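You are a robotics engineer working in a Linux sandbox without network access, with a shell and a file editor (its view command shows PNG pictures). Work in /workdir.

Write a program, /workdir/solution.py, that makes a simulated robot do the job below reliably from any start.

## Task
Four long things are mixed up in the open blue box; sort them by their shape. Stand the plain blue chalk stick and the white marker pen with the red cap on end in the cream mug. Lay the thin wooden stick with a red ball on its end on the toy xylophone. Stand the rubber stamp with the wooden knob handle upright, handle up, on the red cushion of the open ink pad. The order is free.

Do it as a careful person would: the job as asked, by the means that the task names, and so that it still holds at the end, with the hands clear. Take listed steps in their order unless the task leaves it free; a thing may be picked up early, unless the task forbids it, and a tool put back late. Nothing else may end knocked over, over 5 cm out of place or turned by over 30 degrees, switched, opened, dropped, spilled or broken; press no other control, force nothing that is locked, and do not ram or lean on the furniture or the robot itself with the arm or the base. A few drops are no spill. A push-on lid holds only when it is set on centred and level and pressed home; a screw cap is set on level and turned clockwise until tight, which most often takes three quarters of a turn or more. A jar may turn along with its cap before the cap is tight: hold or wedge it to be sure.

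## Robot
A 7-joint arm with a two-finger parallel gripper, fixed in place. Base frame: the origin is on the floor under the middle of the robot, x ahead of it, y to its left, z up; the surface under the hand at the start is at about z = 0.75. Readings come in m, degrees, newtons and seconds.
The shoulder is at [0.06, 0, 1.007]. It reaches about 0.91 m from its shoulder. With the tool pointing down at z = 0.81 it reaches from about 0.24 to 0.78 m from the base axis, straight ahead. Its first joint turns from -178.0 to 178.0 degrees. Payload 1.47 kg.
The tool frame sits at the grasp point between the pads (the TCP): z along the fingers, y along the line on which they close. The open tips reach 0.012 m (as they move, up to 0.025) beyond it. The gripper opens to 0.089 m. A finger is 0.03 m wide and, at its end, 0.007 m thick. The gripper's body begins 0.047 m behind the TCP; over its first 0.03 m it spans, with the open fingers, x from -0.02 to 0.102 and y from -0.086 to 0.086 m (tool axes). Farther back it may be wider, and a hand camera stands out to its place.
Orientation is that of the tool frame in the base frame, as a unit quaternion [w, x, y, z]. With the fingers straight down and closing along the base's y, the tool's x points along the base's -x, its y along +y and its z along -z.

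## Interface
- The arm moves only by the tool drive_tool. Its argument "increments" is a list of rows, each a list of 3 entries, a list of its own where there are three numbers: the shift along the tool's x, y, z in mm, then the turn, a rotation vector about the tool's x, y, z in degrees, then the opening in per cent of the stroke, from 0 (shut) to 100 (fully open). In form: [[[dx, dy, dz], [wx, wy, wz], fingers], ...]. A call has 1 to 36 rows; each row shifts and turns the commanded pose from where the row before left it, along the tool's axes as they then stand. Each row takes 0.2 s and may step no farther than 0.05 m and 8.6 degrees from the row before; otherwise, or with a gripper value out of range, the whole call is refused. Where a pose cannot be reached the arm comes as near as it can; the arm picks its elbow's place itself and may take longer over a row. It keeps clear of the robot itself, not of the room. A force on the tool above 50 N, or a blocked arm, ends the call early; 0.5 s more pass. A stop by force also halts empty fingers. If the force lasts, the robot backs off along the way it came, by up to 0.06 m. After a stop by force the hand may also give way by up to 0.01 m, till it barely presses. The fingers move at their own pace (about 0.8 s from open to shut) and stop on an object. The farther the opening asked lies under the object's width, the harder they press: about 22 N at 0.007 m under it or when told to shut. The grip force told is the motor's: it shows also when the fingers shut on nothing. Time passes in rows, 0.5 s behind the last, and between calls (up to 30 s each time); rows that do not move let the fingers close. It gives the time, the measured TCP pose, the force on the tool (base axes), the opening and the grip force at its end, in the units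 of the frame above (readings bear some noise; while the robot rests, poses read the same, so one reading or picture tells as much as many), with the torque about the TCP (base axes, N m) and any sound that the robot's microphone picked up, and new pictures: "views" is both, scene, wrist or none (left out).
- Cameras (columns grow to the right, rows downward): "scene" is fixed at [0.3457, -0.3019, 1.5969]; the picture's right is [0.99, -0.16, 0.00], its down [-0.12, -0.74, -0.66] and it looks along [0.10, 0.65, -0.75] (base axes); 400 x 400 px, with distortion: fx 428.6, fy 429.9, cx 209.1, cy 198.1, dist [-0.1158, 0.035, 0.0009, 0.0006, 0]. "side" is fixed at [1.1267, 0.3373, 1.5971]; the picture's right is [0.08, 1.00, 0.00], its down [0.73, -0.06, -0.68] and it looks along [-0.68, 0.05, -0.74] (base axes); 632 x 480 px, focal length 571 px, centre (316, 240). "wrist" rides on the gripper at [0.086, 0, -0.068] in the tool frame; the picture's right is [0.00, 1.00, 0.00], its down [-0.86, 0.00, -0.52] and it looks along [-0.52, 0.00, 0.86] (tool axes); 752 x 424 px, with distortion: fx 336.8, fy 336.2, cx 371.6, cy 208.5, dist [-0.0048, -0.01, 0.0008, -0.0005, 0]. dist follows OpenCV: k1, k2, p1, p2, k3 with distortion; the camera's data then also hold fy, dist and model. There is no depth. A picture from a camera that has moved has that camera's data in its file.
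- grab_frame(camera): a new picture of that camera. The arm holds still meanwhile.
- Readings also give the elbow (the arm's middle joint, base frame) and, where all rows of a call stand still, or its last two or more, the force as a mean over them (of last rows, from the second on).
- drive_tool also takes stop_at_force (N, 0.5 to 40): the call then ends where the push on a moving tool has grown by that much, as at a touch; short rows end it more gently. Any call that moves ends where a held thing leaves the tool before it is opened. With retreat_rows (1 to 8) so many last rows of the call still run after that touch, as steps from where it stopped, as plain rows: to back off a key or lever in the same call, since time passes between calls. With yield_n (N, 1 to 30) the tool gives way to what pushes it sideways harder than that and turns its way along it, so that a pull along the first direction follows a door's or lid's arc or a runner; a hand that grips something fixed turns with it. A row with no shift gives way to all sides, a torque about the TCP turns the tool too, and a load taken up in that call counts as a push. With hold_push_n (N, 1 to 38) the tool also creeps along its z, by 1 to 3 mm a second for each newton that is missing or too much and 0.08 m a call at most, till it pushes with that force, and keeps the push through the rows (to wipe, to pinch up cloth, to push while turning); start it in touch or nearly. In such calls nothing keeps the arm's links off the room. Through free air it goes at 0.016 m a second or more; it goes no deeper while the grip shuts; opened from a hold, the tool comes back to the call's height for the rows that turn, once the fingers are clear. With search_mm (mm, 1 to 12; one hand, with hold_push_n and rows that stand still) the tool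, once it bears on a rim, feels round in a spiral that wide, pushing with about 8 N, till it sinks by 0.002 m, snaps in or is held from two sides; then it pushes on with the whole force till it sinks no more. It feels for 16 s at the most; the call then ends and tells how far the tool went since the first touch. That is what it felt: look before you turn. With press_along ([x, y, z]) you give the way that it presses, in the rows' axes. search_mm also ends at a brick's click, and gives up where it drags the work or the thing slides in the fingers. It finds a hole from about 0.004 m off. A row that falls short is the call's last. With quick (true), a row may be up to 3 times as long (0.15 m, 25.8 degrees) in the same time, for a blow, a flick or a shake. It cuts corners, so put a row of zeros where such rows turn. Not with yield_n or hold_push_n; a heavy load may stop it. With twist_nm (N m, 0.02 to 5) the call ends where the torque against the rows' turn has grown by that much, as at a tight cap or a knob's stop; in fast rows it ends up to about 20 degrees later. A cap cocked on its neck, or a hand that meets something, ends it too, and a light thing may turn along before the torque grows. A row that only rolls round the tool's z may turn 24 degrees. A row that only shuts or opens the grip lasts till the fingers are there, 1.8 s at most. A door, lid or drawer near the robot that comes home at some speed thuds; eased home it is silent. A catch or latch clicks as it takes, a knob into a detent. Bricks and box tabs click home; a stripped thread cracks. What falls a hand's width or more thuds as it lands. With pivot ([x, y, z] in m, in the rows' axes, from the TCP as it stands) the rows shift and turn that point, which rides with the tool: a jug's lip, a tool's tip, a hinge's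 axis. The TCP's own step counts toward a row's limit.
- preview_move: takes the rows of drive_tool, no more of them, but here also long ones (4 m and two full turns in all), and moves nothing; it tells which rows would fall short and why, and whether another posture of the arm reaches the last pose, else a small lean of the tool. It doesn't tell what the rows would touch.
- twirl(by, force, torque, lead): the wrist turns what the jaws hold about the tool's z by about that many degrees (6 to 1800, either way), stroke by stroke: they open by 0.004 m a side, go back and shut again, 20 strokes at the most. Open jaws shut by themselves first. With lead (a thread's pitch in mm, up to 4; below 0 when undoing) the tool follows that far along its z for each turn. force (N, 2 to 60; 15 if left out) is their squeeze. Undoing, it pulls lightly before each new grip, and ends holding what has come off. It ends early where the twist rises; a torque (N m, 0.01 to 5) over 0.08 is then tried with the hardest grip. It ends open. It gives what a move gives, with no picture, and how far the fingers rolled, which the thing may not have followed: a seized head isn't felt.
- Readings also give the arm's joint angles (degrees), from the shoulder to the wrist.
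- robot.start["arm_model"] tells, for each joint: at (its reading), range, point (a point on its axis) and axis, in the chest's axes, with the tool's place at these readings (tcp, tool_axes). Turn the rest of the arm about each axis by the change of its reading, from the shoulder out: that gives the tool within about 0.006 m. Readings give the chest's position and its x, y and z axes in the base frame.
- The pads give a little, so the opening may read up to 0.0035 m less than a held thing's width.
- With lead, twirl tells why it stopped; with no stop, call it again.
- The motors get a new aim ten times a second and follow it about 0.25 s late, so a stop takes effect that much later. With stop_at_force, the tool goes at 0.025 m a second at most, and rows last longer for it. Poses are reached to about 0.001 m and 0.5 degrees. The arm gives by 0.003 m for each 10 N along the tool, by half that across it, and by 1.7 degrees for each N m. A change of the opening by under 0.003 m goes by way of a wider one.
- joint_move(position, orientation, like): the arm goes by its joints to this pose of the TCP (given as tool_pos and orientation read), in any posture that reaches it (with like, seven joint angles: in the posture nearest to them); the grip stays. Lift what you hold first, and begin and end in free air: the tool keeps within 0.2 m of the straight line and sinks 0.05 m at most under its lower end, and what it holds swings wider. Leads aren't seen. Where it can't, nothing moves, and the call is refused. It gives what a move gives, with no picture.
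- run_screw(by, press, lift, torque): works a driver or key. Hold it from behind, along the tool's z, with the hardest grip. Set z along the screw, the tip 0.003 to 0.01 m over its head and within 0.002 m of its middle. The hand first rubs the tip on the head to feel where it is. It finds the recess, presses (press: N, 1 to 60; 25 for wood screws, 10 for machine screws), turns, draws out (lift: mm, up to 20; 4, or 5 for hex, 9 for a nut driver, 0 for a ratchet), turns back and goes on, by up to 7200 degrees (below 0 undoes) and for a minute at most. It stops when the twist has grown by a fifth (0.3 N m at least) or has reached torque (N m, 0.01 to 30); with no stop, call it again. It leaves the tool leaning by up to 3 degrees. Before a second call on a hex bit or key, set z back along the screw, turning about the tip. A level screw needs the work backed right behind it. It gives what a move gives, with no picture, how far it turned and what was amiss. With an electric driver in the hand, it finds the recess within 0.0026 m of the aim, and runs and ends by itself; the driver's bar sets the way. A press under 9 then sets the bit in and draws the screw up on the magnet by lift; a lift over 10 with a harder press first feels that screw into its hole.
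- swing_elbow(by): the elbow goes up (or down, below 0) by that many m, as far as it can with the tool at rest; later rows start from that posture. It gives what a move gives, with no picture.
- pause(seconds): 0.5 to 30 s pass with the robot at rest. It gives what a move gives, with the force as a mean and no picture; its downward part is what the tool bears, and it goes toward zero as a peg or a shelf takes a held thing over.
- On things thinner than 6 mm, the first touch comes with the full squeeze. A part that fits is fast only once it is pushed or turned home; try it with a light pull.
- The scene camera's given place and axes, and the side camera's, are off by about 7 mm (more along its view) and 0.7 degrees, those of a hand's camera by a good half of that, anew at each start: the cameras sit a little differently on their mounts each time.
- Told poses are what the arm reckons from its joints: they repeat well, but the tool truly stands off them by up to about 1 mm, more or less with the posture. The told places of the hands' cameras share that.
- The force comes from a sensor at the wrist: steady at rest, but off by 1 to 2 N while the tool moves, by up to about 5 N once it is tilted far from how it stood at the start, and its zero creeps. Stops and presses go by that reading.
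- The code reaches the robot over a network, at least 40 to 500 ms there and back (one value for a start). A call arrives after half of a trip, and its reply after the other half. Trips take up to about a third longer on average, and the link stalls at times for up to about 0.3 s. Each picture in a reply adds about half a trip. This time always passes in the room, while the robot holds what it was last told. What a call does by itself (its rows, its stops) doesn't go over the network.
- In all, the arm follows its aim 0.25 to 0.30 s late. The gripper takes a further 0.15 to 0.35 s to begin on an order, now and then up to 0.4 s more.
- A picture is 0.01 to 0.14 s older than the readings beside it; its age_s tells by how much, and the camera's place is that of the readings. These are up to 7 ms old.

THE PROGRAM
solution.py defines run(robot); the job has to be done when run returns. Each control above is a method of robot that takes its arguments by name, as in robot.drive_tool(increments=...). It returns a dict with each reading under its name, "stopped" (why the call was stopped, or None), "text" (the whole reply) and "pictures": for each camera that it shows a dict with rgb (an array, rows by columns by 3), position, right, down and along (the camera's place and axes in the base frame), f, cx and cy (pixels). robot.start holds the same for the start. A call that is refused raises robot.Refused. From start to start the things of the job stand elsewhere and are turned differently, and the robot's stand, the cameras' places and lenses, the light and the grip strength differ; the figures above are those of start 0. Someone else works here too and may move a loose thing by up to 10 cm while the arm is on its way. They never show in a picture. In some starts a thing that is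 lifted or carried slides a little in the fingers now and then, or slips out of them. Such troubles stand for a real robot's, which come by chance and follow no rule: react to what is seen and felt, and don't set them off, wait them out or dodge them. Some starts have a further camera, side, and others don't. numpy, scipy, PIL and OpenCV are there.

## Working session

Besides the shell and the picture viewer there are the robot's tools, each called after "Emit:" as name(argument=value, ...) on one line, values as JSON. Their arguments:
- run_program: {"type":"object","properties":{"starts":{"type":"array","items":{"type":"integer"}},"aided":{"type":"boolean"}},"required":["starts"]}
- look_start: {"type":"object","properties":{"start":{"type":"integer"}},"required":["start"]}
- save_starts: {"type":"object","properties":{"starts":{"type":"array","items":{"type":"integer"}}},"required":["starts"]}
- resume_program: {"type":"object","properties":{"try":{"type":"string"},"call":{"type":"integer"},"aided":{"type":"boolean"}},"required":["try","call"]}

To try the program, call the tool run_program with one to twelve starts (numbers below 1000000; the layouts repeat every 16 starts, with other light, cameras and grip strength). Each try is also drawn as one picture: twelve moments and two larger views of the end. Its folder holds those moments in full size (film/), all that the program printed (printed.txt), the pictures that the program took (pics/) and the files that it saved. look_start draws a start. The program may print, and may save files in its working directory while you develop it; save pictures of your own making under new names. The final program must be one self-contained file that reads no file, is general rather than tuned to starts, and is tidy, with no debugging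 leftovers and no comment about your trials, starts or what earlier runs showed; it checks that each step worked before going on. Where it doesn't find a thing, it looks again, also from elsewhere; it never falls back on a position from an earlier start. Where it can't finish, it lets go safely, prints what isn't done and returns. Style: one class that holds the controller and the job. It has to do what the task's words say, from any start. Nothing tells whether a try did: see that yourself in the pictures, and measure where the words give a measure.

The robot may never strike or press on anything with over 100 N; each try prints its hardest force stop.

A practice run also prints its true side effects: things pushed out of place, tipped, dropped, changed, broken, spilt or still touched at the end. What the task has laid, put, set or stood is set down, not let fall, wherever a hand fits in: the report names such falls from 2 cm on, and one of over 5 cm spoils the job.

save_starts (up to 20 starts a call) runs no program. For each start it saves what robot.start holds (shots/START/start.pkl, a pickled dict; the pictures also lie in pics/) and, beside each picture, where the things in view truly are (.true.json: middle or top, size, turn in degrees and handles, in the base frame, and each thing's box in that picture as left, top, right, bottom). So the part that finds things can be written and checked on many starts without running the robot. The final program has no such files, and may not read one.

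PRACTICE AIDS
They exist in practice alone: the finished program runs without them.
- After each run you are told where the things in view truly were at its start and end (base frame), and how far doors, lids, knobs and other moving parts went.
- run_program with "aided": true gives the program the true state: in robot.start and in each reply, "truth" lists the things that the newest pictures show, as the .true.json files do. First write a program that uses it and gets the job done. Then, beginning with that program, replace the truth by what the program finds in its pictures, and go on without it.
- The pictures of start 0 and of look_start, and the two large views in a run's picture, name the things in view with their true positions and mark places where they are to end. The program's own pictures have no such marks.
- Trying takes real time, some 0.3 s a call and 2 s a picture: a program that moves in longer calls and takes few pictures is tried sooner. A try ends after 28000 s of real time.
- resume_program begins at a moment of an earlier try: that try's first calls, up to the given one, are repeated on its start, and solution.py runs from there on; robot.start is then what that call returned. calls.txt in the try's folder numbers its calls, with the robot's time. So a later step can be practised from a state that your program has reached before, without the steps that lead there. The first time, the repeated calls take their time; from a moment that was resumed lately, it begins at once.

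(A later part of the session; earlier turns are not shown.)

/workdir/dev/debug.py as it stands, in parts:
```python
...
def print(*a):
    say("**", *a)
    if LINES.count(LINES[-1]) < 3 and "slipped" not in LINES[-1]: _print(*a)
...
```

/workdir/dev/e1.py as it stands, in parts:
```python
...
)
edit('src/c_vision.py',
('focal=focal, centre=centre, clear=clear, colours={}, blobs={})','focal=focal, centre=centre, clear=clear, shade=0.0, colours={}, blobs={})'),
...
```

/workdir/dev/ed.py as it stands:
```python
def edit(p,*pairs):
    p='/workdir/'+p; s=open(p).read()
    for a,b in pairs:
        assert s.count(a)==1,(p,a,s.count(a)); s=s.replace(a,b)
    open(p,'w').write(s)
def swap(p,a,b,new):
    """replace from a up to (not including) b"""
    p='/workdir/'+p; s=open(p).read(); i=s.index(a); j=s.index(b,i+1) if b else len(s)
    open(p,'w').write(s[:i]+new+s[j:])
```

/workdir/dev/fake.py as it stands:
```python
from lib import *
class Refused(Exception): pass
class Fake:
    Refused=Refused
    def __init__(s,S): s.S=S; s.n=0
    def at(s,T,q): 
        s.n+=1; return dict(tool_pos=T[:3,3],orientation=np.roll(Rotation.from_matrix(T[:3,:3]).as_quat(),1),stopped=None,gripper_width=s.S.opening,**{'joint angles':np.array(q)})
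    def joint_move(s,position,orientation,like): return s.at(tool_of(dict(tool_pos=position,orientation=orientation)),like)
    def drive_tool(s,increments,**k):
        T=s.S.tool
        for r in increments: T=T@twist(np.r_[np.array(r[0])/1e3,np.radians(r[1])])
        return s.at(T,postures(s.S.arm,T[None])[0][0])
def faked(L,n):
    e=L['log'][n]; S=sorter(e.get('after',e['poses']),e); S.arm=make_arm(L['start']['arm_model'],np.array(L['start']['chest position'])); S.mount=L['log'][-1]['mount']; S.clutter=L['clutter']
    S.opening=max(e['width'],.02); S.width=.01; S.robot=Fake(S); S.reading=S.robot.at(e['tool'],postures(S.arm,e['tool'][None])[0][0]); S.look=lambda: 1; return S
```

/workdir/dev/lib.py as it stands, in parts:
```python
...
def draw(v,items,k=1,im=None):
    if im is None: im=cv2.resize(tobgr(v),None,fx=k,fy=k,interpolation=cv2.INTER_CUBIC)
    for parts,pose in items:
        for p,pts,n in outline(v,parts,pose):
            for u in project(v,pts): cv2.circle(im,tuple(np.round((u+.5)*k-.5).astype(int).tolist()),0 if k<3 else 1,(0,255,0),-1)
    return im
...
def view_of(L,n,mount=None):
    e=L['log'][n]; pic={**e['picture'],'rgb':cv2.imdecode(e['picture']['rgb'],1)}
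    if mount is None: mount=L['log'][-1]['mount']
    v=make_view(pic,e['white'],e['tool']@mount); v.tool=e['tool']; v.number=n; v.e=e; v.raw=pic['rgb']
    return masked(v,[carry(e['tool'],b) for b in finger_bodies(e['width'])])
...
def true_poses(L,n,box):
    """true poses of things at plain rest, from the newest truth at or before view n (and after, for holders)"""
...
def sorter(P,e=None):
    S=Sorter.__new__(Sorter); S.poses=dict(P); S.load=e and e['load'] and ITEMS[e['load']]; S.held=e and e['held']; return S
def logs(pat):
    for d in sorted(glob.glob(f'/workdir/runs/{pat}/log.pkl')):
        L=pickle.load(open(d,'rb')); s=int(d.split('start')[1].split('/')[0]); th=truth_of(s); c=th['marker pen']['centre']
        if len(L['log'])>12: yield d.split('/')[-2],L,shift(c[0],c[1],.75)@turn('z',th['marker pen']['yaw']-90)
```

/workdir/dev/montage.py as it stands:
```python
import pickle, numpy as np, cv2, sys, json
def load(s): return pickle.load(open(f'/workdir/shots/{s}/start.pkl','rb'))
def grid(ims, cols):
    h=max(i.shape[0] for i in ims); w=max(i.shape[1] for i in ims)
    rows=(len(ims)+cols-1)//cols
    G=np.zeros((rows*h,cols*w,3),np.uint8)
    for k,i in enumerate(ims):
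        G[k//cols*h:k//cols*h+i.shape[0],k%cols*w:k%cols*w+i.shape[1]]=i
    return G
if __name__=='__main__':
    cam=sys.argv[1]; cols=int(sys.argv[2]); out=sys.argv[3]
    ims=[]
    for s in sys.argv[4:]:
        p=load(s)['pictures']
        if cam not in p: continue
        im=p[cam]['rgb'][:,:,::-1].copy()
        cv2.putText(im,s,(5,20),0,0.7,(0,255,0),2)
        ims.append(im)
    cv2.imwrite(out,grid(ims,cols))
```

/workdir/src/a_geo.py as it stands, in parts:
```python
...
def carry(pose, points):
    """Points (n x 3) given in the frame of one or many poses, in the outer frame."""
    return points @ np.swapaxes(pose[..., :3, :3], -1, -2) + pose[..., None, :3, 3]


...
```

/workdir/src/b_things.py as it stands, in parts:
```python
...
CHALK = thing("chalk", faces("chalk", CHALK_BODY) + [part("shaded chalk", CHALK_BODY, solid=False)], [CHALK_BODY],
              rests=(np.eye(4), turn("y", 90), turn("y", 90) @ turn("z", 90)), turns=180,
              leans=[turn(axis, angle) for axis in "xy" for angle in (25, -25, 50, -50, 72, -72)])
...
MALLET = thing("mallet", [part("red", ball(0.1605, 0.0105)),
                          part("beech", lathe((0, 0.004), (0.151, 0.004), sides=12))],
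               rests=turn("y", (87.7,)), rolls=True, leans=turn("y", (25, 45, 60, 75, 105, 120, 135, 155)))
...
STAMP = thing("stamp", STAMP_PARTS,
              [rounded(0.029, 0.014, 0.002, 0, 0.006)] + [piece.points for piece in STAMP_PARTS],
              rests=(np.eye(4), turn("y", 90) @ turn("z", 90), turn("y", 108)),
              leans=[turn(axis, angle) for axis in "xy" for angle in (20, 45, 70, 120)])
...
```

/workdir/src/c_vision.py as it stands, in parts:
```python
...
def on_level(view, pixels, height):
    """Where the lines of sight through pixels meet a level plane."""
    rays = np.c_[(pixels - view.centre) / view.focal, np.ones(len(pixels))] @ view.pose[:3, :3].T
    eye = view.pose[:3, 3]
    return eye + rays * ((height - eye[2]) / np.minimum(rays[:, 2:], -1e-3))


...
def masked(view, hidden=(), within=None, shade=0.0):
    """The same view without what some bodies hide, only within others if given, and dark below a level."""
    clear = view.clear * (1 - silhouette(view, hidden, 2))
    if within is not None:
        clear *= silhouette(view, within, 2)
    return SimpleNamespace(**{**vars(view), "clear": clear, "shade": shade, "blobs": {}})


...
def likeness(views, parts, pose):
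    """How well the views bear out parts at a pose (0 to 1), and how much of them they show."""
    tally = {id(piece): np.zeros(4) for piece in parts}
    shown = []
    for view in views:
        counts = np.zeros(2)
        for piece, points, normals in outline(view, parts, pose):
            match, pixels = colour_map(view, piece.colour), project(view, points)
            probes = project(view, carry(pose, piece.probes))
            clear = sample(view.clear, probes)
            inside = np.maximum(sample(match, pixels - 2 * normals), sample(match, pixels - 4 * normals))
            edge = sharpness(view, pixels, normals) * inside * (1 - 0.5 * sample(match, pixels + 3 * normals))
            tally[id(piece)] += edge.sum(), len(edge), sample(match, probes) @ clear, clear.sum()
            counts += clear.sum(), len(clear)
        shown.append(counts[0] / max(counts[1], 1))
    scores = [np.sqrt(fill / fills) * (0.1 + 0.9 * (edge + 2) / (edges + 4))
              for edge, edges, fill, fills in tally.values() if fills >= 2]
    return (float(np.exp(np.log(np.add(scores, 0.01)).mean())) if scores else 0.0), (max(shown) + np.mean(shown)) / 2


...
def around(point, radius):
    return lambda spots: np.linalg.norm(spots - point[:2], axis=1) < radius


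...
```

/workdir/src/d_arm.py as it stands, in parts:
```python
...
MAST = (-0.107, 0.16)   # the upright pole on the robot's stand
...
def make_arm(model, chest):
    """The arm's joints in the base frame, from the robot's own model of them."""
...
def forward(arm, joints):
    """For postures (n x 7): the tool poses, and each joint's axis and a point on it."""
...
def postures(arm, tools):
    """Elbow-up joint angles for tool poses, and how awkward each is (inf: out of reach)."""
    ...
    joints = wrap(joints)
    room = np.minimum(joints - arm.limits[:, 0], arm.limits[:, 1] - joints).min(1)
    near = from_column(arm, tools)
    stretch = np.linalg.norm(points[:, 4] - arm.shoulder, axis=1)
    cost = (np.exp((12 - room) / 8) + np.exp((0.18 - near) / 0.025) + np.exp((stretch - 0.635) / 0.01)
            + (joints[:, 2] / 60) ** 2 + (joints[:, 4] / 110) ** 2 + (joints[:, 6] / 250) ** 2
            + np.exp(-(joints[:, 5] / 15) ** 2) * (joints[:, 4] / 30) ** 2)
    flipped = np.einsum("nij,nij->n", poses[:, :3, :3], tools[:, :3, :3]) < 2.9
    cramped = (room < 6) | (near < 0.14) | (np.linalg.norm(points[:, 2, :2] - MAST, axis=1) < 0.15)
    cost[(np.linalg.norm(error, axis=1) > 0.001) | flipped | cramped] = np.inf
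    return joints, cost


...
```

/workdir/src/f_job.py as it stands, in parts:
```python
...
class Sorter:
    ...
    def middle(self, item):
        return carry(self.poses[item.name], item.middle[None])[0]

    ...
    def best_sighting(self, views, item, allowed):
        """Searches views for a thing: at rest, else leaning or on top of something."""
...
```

View /workdir/dev/v.png

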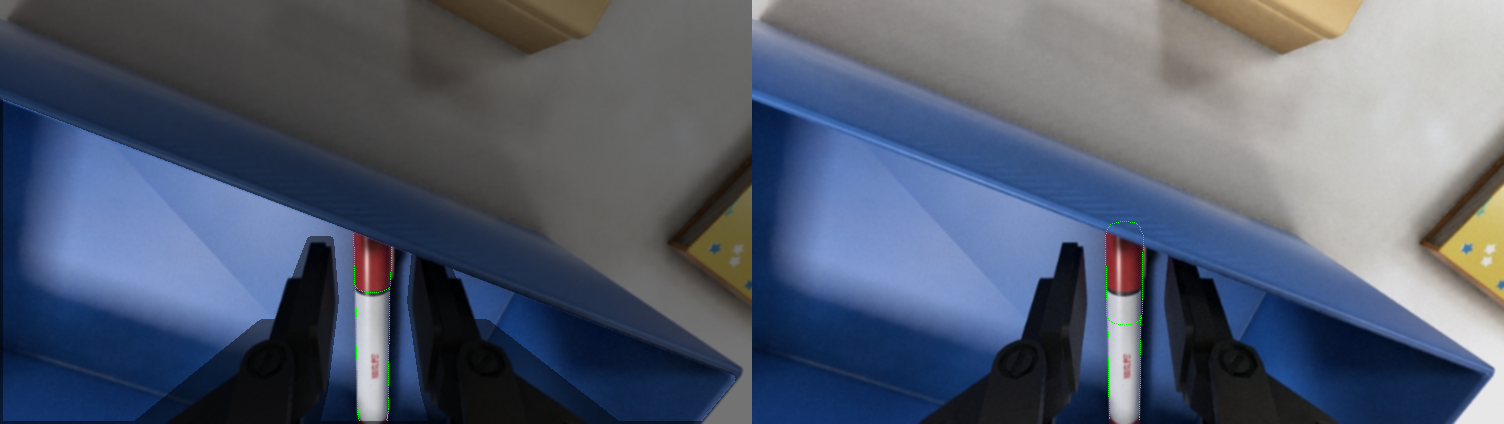

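```bash
cd /workdir/dev; grep -h "travel: off" ../runs/01[0-9]_*/log.txt | cut -c1-170 | awk 'NR%3==1' | head -14; grep -l "blocked\|ended early" ../runs/01*/log.txt; grep -h "stopped" ../runs/01*/log.txt | grep -v "force on the tool changed" | cut -c1-170 | head -5; cat > t14.py <<'E'
from fake import *
for n,L,b in logs('01[0-9]_*'):
    arm=make_arm(L['start']['arm_model'],np.array(L['start']['chest position'])); T=np.array([e['tool'] for e in L['log']]); q,c=postures(arm,T); d=np.linalg.norm(forward(arm,q)[2][:,2,:2]-MAST,axis=1); i=d.argmin()
    print(n[2:],d[i].round(3),q[i,:3].round(),end=' | ')
E
python3 t14.py
```

```text
  travel: off 0.3mm 0.3deg joints [-41.2, 2.7, 12.3, 94.2, -23.0, 64.9, 19.6] planned [-28.   3.  -1.  94. -22.  65.  19.]
  travel: off 0.5mm 0.2deg joints [28.8, 2.1, 12.6, 128.1, -8.4, 44.5, 47.7] planned [ 42.   2.  -0. 128.  -8.  44.  47.]
  travel: off 0.7mm 0.3deg joints [21.2, -0.8, 20.9, 132.0, -7.8, 43.1, 47.7] planned [ 42.  -1.  -0. 132.  -8.  43.  48.]
  travel: off 0.5mm 0.3deg joints [20.4, 0.0, 14.1, 133.2, -14.4, 33.6, 40.6] planned [ 35.  -0.  -0. 133. -14.  34.  41.]
../runs/011_start4/log.txt
../runs/012_start8/log.txt
../runs/016_start19/log.txt
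../runs/017_start11/log.txt
../runs/019_start23/log.txt
   [call 289 t=600.9] stopped: stopped in row 10: the held thing left the tool; t F=[0.6, 0.1, 0.6] w=0.0 z=0.8739
   [call 120 t=236.4] stopped: stopped in row 10: the held thing left the tool; t F=[0.0, -0.4, 0.1] w=0.0 z=0.8412
   [call 118 t=236.3] stopped: stopped in row 11: the held thing left the tool; t F=[0.6, -1.1, 0.3] w=0.0 z=0.8885
   [call 198 t=497.2] stopped: stopped in row 8: the held thing left the tool; th F=[-0.1, 0.3, 0.1] w=0.0 z=0.8599
   [call 147 t=307.1] stopped: stopped in row 8: the held thing left the tool; th F=[-1.5, -0.2, -0.4] w=0.0 z=0.8528
0_start0 0.198 [ 14. -18.  -0.] | 0_start1 0.169 [ -8. -17.  -0.] | 0_start3 0.098 [-20. -38.  -0.] | 1_start2 0.067 [-27. -45.  -4.] | 1_start4 0.023 [-48. -47.  -5.] | 1_start5 0.046 [-33. -57.  -4.] | 1_start9 0.125 [-14. -57.  -4.] | 2_start0 0.148 [ -6. -50.  -5.] | 2_start1 0.179 [  3. -19.   0.] | 2_start10 0.019 [-41. -57.  -5.] | 2_start6 0.011 [-42. -49.  -4.] | 2_start7 0.179 [  3. -20.   0.] | 2_start8 0.02 [-40. -48.  -6.] | 4_start0 0.143 [ -7. -50.  -5.] | 4_start11 0.064 [-28. -52.  -3.] | 4_start14 0.095 [-20. -41.  -4.] | 4_start15 0.036 [-35. -50.  -5.] | 4_start7 0.049 [-32. -52.  -6.] | 4_start8 0.044 [-33. -49.  -5.] | 5_start7 0.086 [-40. -30.  -3.] | 5_start8 0.068 [-44. -34.  -5.] | 6_start17 0.17 [ -1. -21.  -2.] | 6_start18 0.089 [-38. -29.  -3.] | 6_start19 0.08 [-59. -36.  -3.] | 6_start20 0.107 [-62. -29.  -3.] | 7_start11 0.114 [-67. -30.  -3.] | 8_start11 0.114 [-67. -30.  -3.] | 9_start21 0.155 [-15. -19.  -0.] | 9_start22 0.153 [-15. -19.  -0.] | 9_start23 0.15 [-76. -22.  -2.] | 9_start24 0.155 [-40. -15.  -2.] | 9_start25 0.15 [ -5. -28.  -0.] | 9_start26 0.151 [-37. -16.  -1.] | 
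```

```bash
cd /workdir/dev; python3 - <<'E'
from ed import *
edit('src/d_arm.py',('MAST, axis=1) < 0.15)','MAST, axis=1) < 0.1)'))
edit('src/c_vision.py',('''    scores = [np.sqrt(fill / fills) * (0.1 + 0.9 * (edge + 2) / (edges + 4))
              for edge, edges, fill, fills in tally.values() if fills >= 2]
    return (float(np.exp(np.log(np.add(scores, 0.01)).mean())) if scores else 0.0), (max(shown) + np.mean(shown)) / 2
''','''    edge, edges, fill, fills = np.transpose(list(tally.values()))
    scores = np.sqrt(fill / (fills + 1e-9)) * (0.1 + 0.9 * (edge + 2) / (edges + 4)) + 0.01
    weights = (fills >= 2) * np.minimum(1, 0.15 + edges / 8)   # a part behind the others tells little
    score = np.exp(np.average(np.log(scores), weights=weights)) if weights.any() else 0.0
    return score, (max(shown) + np.mean(shown)) / 2
'''))
E
cat t8.py
```

```text
# bench: true scores (pairs and single views) and best far-false scores
from lib import *
import collections
from multiprocessing import Pool
exec(open('/workdir/dev/var.py').read())
def one(arg):
    name,L,box=arg; R=[]; log=L['log']; K={}
    pairs=[n for n in range(8,len(log)-1) if log[n+1]['call']-log[n]['call']<=3 and not log[n]['load'] and log[n]['width']>.085 and log[n+1]['width']>.085]
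    for n in range(8,len(log)):
        P=true_poses(L,n,box); e=log[n]
        if n in pairs and n-1 not in K: views=[view_of(L,n),view_of(L,n+1)]; K[n]=1; kind='pair'; P={**true_poses(L,n+1,box),**P}
        elif e['width']<.085 and n-1 not in K: views=[view_of(L,n)]; kind='load' if e['load'] else 'near'
        else: continue
        S=sorter(P,e); aim=on_level(views[0],views[0].centre[None],.78)[0]
        if e['load']: aim=e['tool'][:3,3]
        for it in S.standing():
            if np.linalg.norm((S.middle(it)-aim)[:2])>.13 or (it.name in HOMES and kind=='load'): continue
            if it.name in HOMES and S.holder_of(it) is MUG and MUG.name not in P: continue
            V=S.views_of(views,it)
            if likeness(V,it.parts,P[it.name])[1]<.5: continue
            pose,sc=sighting(V,it,shift(.001,-.001)@P[it.name],ON_A_LEVEL if kind=='pair' else WITHOUT_TURNING); d=apart(pose@shift(*it.middle),P[it.name]@shift(*it.middle))
            R.append((it.name,kind,'true',sc,f'{name}:{n}',d[0]*1e3,0 if it is MUG else wrap(heading(pose[:3,:3]@invert(P[it.name])[:3,0]))))
            if kind!='pair' and FALSE:
                if not sorter(P,e).confirm(views[0],it,1): R.append((it.name,'find','alarm',sc,f'{name}:{n}',0,0))
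                o=.02*np.array([np.cos(n),np.sin(n)]); S3=sorter({**P,it.name:shift(*o)@P[it.name]},e)
                if S3.in_sight(views,it) and S3.confirm(views[0],it,1) and apart(S3.poses[it.name],P[it.name])[0]>.006: R.append((it.name,'find','unnoticed',sc,f'{name}:{n}',0,0))
            off=[sighting(V,it,shift(*o)@P[it.name],ON_A_LEVEL if kind=='pair' else WITHOUT_TURNING) for o in((.022,.01),(-.01,.022),(0,-.03))]
            off=[s for p,s in off if apart(p,P[it.name])[0]>.008]
            if off: R.append((it.name,kind,'off',max(off),f'{name}:{n}',0,0))
        if kind=='pair' and FALSE and len(K)%FALSE==0:
            for it in HOLDERS[1:]+LONG_THINGS:
                if not any(t['name']==TRUE_NAMES[it.name] for t in e['truth']+log[n+1]['truth']) or it.name in P:
                    Q={k:p for k,p in {**e['poses'],**P}.items() if k!=it.name}; S2=sorter(Q); mid=lambda p:carry(p,it.middle[None])[0]
                    ref=P.get(it.name,e['poses'].get(it.name))
                    there=it.name in P and np.linalg.norm((mid(P[it.name])-aim)[:2])<.13
                    if there:
                        pose,sc=S2.best_sighting(views,it,around(aim,.3)); d=np.linalg.norm(mid(pose)-mid(ref)) if pose is not None else 9
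                        R.append((it.name,'find','right' if d<.005 else 'wrong',sc,f'{name}:{n}',d*1e3,0))
                    V=[masked(v,[carry(ref,b) for b in it.bodies]) for v in views] if ref is not None else views
                    pose,sc=S2.best_sighting(V,it,around(aim,.3)); R.append((it.name,'far','any',sc,f'{name}:{n}',0,0))
    return R
if __name__=='__main__':
    R=sum(Pool(2).map(one,list(logs(sys.argv[1])),1),[]); G=collections.defaultdict(list)
    for r in R: G[r[:3]].append(r[3:])
    for it in ITEMS:
        print(it)
        for k in sorted(k for k in G if k[0]==it and k[2]=='true'):
            g=sorted(G[k]); a=np.array([(x[0],x[2],abs(x[3])) for x in g]); o=sorted(G[k[0],k[1],'off']) or [(0,'')]
            print(f"   {k[1]} n={len(g)} true {a[0,0]:.2f}({g[0][1][4:]}) {np.percentile(a[:,0],10):.2f} {np.median(a[:,0]):.2f} err {np.median(a[:,1]):.1f}/{a[:,1].max():.1f}mm {np.median(a[:,2]):.1f}/{a[:,2].max():.1f}deg off {np.median([x[0] for x in o]):.2f} {o[-1][0]:.2f}")
        s=' '.join(f"{k[1]}-{k[2]} n={len(G[k])} "+' '.join(f"{x[0]:.2f}({x[1][9:]}{f' {x[2]:.0f}mm' if k[2]=='wrong' else ''})" for x in sorted(G[k],reverse=k[2]!='right')[:3]) for k in sorted(G) if k[0]==it and k[1] in('far','find') and max(G[k])[0]>0)
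        if s: print('   ',s)
```

```bash
cd /workdir/dev; cat var.py; sed -i 's/^FALSE *=.*/FALSE=5/' var.py; time OMP_NUM_THREADS=1 timeout 570 python3 t8.py '01[45]_*' | cut -c1-260
```

```text
FALSE=0; ONLY=['chalk','marker']
blue box
   load n=31 true 0.45(start15:63) 0.54 0.65 err 1.6/9.5mm 0.0/0.1deg off 0.54 0.71
   near n=51 true 0.33(start8:25) 0.40 0.62 err 1.4/8.6mm 0.0/0.1deg off 0.43 0.65
   pair n=90 true 0.66(start11:19) 0.86 0.90 err 1.1/4.0mm 0.1/1.8deg off 0.63 0.74
    find-unnoticed n=34 0.93(8:14) 0.91(7:34) 0.91(8:13)
mug
   load n=25 true 0.43(start14:16) 0.54 0.63 err 0.7/2.9mm 0.0/0.0deg off 0.19 0.26
   pair n=125 true 0.46(start7:539) 0.48 0.54 err 0.4/2.6mm 0.0/0.0deg off 0.00 0.00
    far-any n=95 0.36(7:525) 0.35(7:565) 0.35(7:425) find-right n=28 0.42(7:495) 0.42(7:135) 0.42(7:275)
ink pad
   load n=18 true 0.51(start7:27) 0.52 0.69 err 1.9/4.3mm 0.0/0.2deg off 0.34 0.54
   pair n=38 true 0.57(start7:175) 0.62 0.68 err 0.7/4.0mm 0.3/1.7deg off 0.03 0.47
    far-any n=95 0.24(7:535) 0.21(7:335) 0.20(7:395) find-right n=7 0.57(7:175) 0.62(7:365) 0.68(14:73)
xylophone
   load n=16 true 0.41(start15:52) 0.52 0.65 err 1.0/2.4mm 0.2/0.4deg off 0.06 0.43
   pair n=31 true 0.70(start7:177) 0.88 0.91 err 0.7/1.7mm 0.3/0.6deg off 0.34 0.65
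    far-any n=95 0.02(7:305) 0.02(7:165) 0.02(15:54) find-right n=6 0.88(7:82) 0.90(8:78) 0.90(8:138) find-unnoticed n=1 0.41(15:52)
chalk
   near n=16 true 0.70(start0:12) 0.70 0.73 err 0.8/2.3mm 0.0/0.0deg off 0.21 0.32
   pair n=134 true 0.49(start7:10) 0.62 0.71 err 0.8/2.7mm 0.3/1.8deg off 0.11 0.38
    far-any n=95 0.71(7:255) 0.69(7:615) 0.68(7:475) find-right n=14 0.52(7:72) 0.66(7:355) 0.68(7:455) find-unnoticed n=7 0.75(8:25) 0.74(7:13) 0.73(15:25) find-wrong n=14 0.82(7:65 16mm) 0.81(7:565 16mm) 0.79(7:425 17mm)
stamp
   near n=19 true 0.44(start15:37) 0.52 0.80 err 1.2/3.7mm 0.0/0.0deg off 0.16 0.23
   pair n=54 true 0.81(start7:10) 0.87 0.90 err 0.9/1.7mm 0.6/6.0deg off 0.22 0.52
    far-any n=95 0.66(15:78) 0.58(7:30) 0.54(7:665) find-alarm n=3 0.55(14:12) 0.53(0:12) 0.46(11:11) find-right n=5 0.84(7:175) 0.88(14:73) 0.90(7:365)
mallet
   near n=16 true 0.82(start0:37) 0.87 0.92 err 0.5/2.1mm 0.0/0.2deg off 0.09 0.10
   pair n=34 true 0.87(start7:177) 0.93 0.96 err 1.0/2.9mm 0.2/2.9deg off 0.17 0.28
    far-any n=94 0.54(7:255) 0.54(7:615) 0.53(7:475) find-right n=8 0.94(8:78) 0.94(8:138) 0.95(8:82)
marker
   near n=74 true 0.40(start8:14) 0.47 0.70 err 1.2/3.3mm 0.1/0.4deg off 0.06 0.42
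   pair n=172 true 0.68(start8:84) 0.70 0.89 err 1.3/2.6mm 0.5/1.5deg off 0.16 0.41
    far-any n=95 0.39(7:505) 0.38(7:285) 0.38(7:645) find-right n=39 0.68(8:118) 0.69(8:148) 0.69(8:88) find-unnoticed n=1 0.58(14:13)
real	6m29.518s
user	10m32.950s
sys	0m8.982s
```

```bash
cd /workdir/dev; cat > t14.py <<'E'
from lib import *
ims=[]
for name,L,box in logs('01[45]_*'):
  for nm,n,it,hide in (('014_start7',255,CHALK,1),('014_start7',65,CHALK,0),('014_start15',78,STAMP,1),('014_start7',615,MALLET,1)):
    if name!=nm: continue
    e=L['log'][n]; views=[view_of(L,n),view_of(L,n+1)]; P={**true_poses(L,n+1,box),**true_poses(L,n,box)}; aim=on_level(views[0],views[0].centre[None],.78)[0]
    S=sorter({k:p for k,p in {**e['poses'],**P}.items() if k!=it.name}); ref=P.get(it.name,e['poses'].get(it.name))
    V=[masked(v,[carry(ref,b) for b in it.bodies]) for v in views] if hide and ref is not None else views
    pose,sc=S.best_sighting(V,it,around(aim,.3)); print(nm,n,sc,carry(pose,it.middle[None]),pose[2,2],list(S.poses)); ims.append(draw(views[0],[(it.parts,pose)]))
cv2.imwrite('v.png',grid(ims,2))
E
python3 t14.py
```

```text
014_start15 78 0.6560402832293538 [[ 0.3369 -0.2054  0.7887]] 0.7238859496532625 ['blue box', 'ink pad', 'xylophone', 'mug', 'chalk', 'mallet', 'marker']
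014_start7 255 0.7095330581266774 [[ 0.2752 -0.7705  0.7917]] 0.699327826376943 ['blue box', 'mug', 'ink pad', 'xylophone', 'stamp', 'mallet', 'marker']
014_start7 65 0.8150094040912678 [[ 0.286  -0.0679  0.8048]] 0.9365433235257637 ['blue box', 'mug', 'ink pad', 'xylophone', 'stamp', 'mallet', 'marker']
014_start7 615 0.5350113348071093 [[-0.011  -0.4658  0.7575]] 0.040131792532541906 ['blue box', 'mug', 'ink pad', 'xylophone', 'chalk', 'stamp', 'marker']
```

View /workdir/dev/v.png

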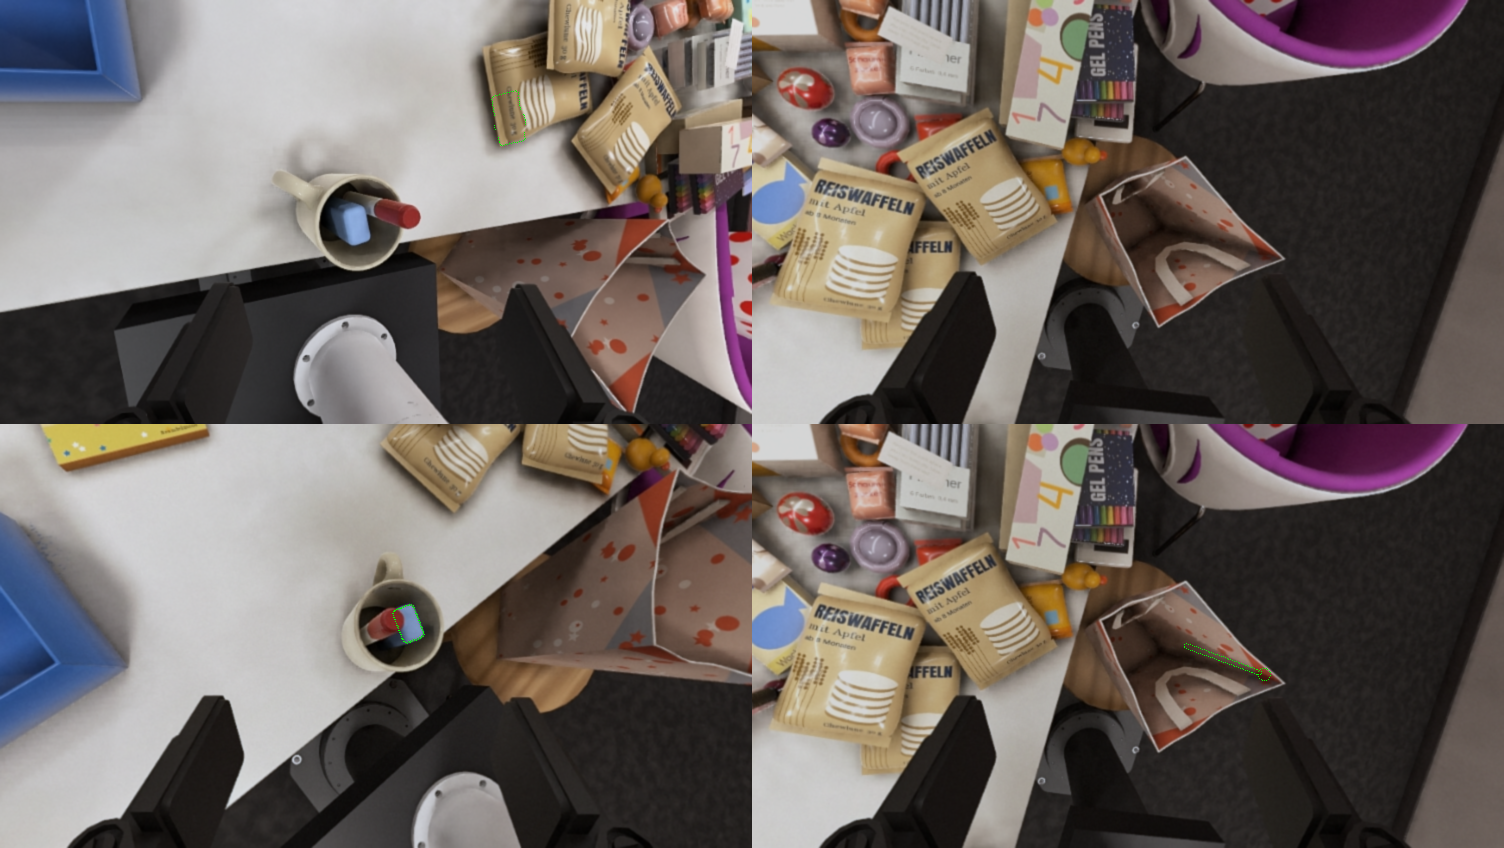

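```bash
cd /workdir; wc -l src/*; cat dev/build.sh; cat src/a_geo.py src/b_things.py
```

```text
  115 src/a_geo.py
  119 src/b_things.py
  363 src/c_vision.py
  122 src/d_arm.py
  271 src/e_plan.py
  496 src/f_job.py
 1486 total
#!/bin/bash
# build.sh final | debug [mischief seed]
cd /workdir; cat src/[0-9a-f]_*.py > solution.py
[ $1 = debug ] && sed "s/__VERBOSE__/${2:-0}/" dev/debug.py >> solution.py
python3 -m py_compile solution.py && wc -l solution.py
from contextlib import contextmanager, suppress
from functools import lru_cache
from itertools import product
from types import SimpleNamespace

import cv2
import numpy as np
from scipy.spatial import ConvexHull
from scipy.spatial.transform import Rotation

# ---------------------------------------------------------------- geometry
# Lengths are in metres, angles in degrees, poses are 4 x 4 matrices.

UP = np.array([0.0, 0.0, 1.0])


def shift(x=0.0, y=0.0, z=0.0):
    pose = np.tile(np.eye(4), np.broadcast(x, y, z).shape + (1, 1))
    pose[..., 0, 3], pose[..., 1, 3], pose[..., 2, 3] = x, y, z
    return pose


def turn(axis, angle):
    angle = np.radians(angle)
    i, j = {"x": (1, 2), "y": (2, 0), "z": (0, 1)}[axis]
    pose = np.tile(np.eye(4), np.shape(angle) + (1, 1))
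    pose[..., i, i] = pose[..., j, j] = np.cos(angle)
    pose[..., j, i], pose[..., i, j] = np.sin(angle), -np.sin(angle)
    return pose


def twist(step):
    """The pose of a shift step[:3] with a rotation vector step[3:] (radians)."""
    pose = shift(*step[:3])
    pose[:3, :3] = Rotation.from_rotvec(step[3:]).as_matrix()
    return pose


def invert(pose):
    return np.linalg.inv(pose)


def carry(pose, points):
    """Points (n x 3) given in the frame of one or many poses, in the outer frame."""
    return points @ np.swapaxes(pose[..., :3, :3], -1, -2) + pose[..., None, :3, 3]


def turning(start, end):
    """The rotation vector (radians, in the first pose's axes) from one pose to another."""
    return Rotation.from_matrix(np.swapaxes(start[..., :3, :3], -1, -2) @ end[..., :3, :3]).as_rotvec()


def apart(start, end):
    """The distance and the angle between poses."""
    return (np.linalg.norm(end[..., :3, 3] - start[..., :3, 3], axis=-1),
            np.degrees(np.linalg.norm(turning(start, end), axis=-1)))


def heading(vector):
    return np.degrees(np.arctan2(vector[..., 1], vector[..., 0]))


def wrap(angle):
    return (angle + 180.0) % 360.0 - 180.0


def cuboid(x, y, z):
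    """The corners of a block, given its range along each axis."""
    return np.array([[a, b, c] for a in x for b in y for c in z], float)


def lathe(*rings, sides=24):
    """Points of a round body about z, given as (height, radius) rings."""
    angle = np.linspace(0, 2 * np.pi, sides, endpoint=False)
    return np.concatenate([np.c_[r * np.cos(angle), r * np.sin(angle), np.full(sides, z)]
                           for z, r in rings])


def ball(z, radius, height=None):
    angle = np.linspace(0, np.pi, 11)
    return lathe(*zip(z + (height or radius) * np.cos(angle), radius * np.sin(angle)), sides=20)


def rounded(x, y, corner, *heights):
    """Points of an upright prism of half sides x and y with rounded edges."""
    ring = lathe((0, corner), sides=16) @ turn("z", 11.25)[:3, :3]
    ring[:, :2] += np.sign(ring[:, :2]) * [x - corner, y - corner]
    return np.concatenate([ring + z * UP for z in heights])


def pebble(half, radius):
    """Points of a block standing on z = 0, with all its edges rounded."""
    points = ball(0, radius)
    return points + np.sign(points.round(9)) * (np.array(half) - radius) + half[2] * UP


def over(polygon, points, margin=0.0):
    """Whether points lie over a convex body, as seen from above."""
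    sides = ConvexHull(polygon[:, :2]).equations
    return (points[..., :2] @ sides[:, :2].T + sides[:, 2] < margin).all(-1)


def skin(bodies, spacing):
    """Points all over the faces of convex bodies, their edges and corners above all."""
    kept = []
    for body in bodies:
        points = []
        for triangle in body[ConvexHull(body).simplices]:
            steps = int(2 * np.ptp(triangle, axis=0).max() / spacing) + 1
            i, j = np.tril_indices(steps + 1)
            points.append(np.c_[steps - i, i - j, j] @ triangle / steps)
        points = np.concatenate(points)
        points = points[np.argsort(-np.abs((points - body.mean(0)) / np.ptp(body, axis=0)).sum(1))]
        kept.append(points[np.unique(np.round(points / spacing), axis=0, return_index=True)[1]])
    return np.concatenate(kept)


# ------------------------------------------------------------------ things

TABLE = 0.75
BAR_COLOURS = ("orange", "amber", "yellow", "lime", "green", "cyan", "azure", "violet")

# Each colour: hue (middle, tolerance), saturation range, brightness range (the table is 1).
COLOURS = {
    "navy": ((220, 22), (0.42, 2), (0.08, 2)),
    "chalk": ((202, 21), (0.1, 0.5), (0.6, 2)),
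    "shaded chalk": ((204, 22), (0.1, 0.62), (0.12, 2)),
    "red": ((0, 16), (0.42, 2), (0.12, 2)),
    "white": (None, (-1, 0.24), (0.4, 2)),
    "bare": (None, (-1, 0.13), (0.4, 2)),
    "beech": ((35, 18), (0.15, 0.45), (0.25, 2)),
    "oak": ((29, 14), (0.25, 0.72), (0.1, 2)),
    "cream": ((43, 16), (0.06, 0.6), (0.1, 2)),
    "hollow": ((42, 14), (0.13, 0.6), (0.06, 0.85)),
    "black": (None, (-1, 0.55), (-1, 0.4)),
    "orange": ((26, 8), (0.3, 2), (0.65, 2)),
    "amber": ((35, 8), (0.3, 2), (0.65, 2)),
    "yellow": ((51, 10), (0.3, 2), (0.65, 2)),
    "lime": ((76, 16), (0.13, 2), (0.65, 2)),
    "green": ((150, 25), (0.15, 2), (0.65, 2)),
    "cyan": ((198, 10), (0.18, 0.55), (0.65, 2)),
    "azure": ((213, 10), (0.2, 0.6), (0.65, 2)),
    "violet": ((230, 10), (0.15, 0.5), (0.65, 2)),
}


def part(colour, points, solid=True, normal=None):
    """A convex piece of one colour. Solid ones hide each other; one with a normal is a face."""
    blend = np.random.default_rng(0).dirichlet(np.full(len(points), 1.5 / len(points)), 200)
    inside = 0.85 * blend @ points + 0.15 * points.mean(0)
    probes = [inside[0]]
    while len(probes) < 12:
        apart = np.linalg.norm(inside[:, None] - probes, axis=2).min(1)
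        probes.append(inside[apart.argmax()])
    return SimpleNamespace(colour=colour, points=points, solid=solid, normal=normal, probes=np.array(probes),
                           width=np.median(np.ptp(points, axis=0)))


def faces(colour, points):
    """The six faces of a block with rounded edges."""
    return [part(colour, points[points @ normal > (points @ normal).max() - 0.0018], normal=normal)
            for normal in np.r_[np.eye(3), -np.eye(3)]]


def lit(parts, pose, shade):
    """The parts in the light: no faces that don't look up, and nothing wholly below the level shade."""
    return [piece for piece in parts if (piece.normal is None or pose[2, :3] @ piece.normal > 0.6)
            and (piece.points @ pose[2, :3]).max() + pose[2, 3] > shade]


def resting(points, pose):
    """A pose raised or lowered till the lowest of its points is at z = 0."""
    return shift(z=-carry(pose, points)[:, 2].min()) @ pose


def thing(name, parts, bodies=None, rests=(np.eye(4),), leans=(), turns=360, rolls=False):
    """A rigid thing: the parts that are seen, the easiest to spot first, the bodies that take up
    room, and the ways in which it may rest or lean. It looks the same after turns degrees."""
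    bodies = bodies or [piece.points for piece in parts]
    points = np.concatenate(bodies)
    return SimpleNamespace(name=name, parts=parts, bodies=bodies, points=points, turns=turns, rolls=rolls,
                           length=points[:, 2].max(), middle=(points.min(0) + points.max(0)) / 2,
                           rests=[resting(points, rest) for rest in rests],
                           leans=[resting(points, lean) for lean in leans])


def plate(x, y, *heights):
    return cuboid(x, (-y, y), heights)


# The four long things have their z along their length and their foot at z = 0.
CHALK_BODY = pebble((0.0098, 0.0152, 0.048), 0.004)
CHALK = thing("chalk", faces("chalk", CHALK_BODY) + [part("shaded chalk", CHALK_BODY, solid=False)], [CHALK_BODY],
              rests=(np.eye(4), turn("y", 90), turn("y", 90) @ turn("z", 90)), turns=180,
              leans=[turn(axis, angle) for axis in "xy" for angle in (25, -25, 50, -50, 72, -72)])
MARKER = thing("marker", [part("red", lathe((0.0875, 0.009), (0.131, 0.009), (0.135, 0.007))),
                          part("white", lathe((0.0075, 0.0085), (0.086, 0.0085))),
                          part("red", lathe((0, 0.008), (0.0075, 0.0083)))],
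               rests=turn("y", (90, 0, 180)), rolls=True,
               leans=turn("y", (14, 28, 45, 60, 75, 105, 120, 135, 152, 166)))
MALLET = thing("mallet", [part("red", ball(0.1605, 0.0105)),
                          part("beech", lathe((0, 0.004), (0.151, 0.004), sides=12))],
               rests=turn("y", (87.7,)), rolls=True, leans=turn("y", (25, 45, 60, 75, 105, 120, 135, 155)))
STAMP_PARTS = [part("oak", ball(0.062, 0.016)),
               part("oak", rounded(0.03, 0.0148, 0.003, 0.006, 0.02)),
               part("oak", lathe((0.021, 0.007), (0.05, 0.008), sides=12))]
STAMP = thing("stamp", STAMP_PARTS,
              [rounded(0.029, 0.014, 0.002, 0, 0.006)] + [piece.points for piece in STAMP_PARTS],
              rests=(np.eye(4), turn("y", 90) @ turn("z", 90), turn("y", 108)),
              leans=[turn(axis, angle) for axis in "xy" for angle in (20, 45, 70, 120)])

# The four holders stand on the table. Each has two bodies: its outside, and the surface it offers.
BOX_OUTSIDE = plate((-0.1365, 0.1365), 0.0865, 0, 0.097)
BOX = thing("blue box", [part("navy", BOX_OUTSIDE)],
            [BOX_OUTSIDE, plate((-0.1335, 0.1335), 0.0835, 0.004)], turns=180)
MUG_OUTSIDE = lathe((0, 0.034), (0.01, 0.0395), (0.095, 0.0395), sides=36)
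MUG = thing("mug", [part("hollow", lathe((0.095, 0.036), sides=36), solid=False), part("cream", MUG_OUTSIDE)],
            [MUG_OUTSIDE, lathe((0.007, 0.036), sides=36)], turns=1)
PAD = thing("ink pad", [part("red", plate((-0.05, 0.05), 0.031, 0.014), solid=False)]
            + [part("black", cuboid((-0.055, 0.055), (side * 0.0315, side * 0.036), (0.015,)), solid=False)
               for side in (1, -1)],
            [plate((-0.055, 0.055), 0.036, 0, 0.016), plate((-0.048, 0.048), 0.029, 0.014)], turns=180)
XYLOPHONE = thing("xylophone", [
    part(BAR_COLOURS[i], plate(0.02155 * i + np.array([-0.0906, -0.0734]), 0.039 - 0.0007 * i, 0.04), solid=False)
    for i in (4, 0, 1, 2, 3, 5, 6, 7)], [plate((-0.097, 0.097), 0.04, 0, 0.04), plate((-0.091, 0.078), 0.036, 0.04)])

HOLDERS = (BOX, MUG, PAD, XYLOPHONE)
LONG_THINGS = (CHALK, STAMP, MALLET, MARKER)
HOMES = {"chalk": MUG, "stamp": PAD, "mallet": XYLOPHONE, "marker": MUG}


def surface_height(holder):
    """How high a holder's surface lies above the table."""
    return holder.bodies[1][0, 2]
```

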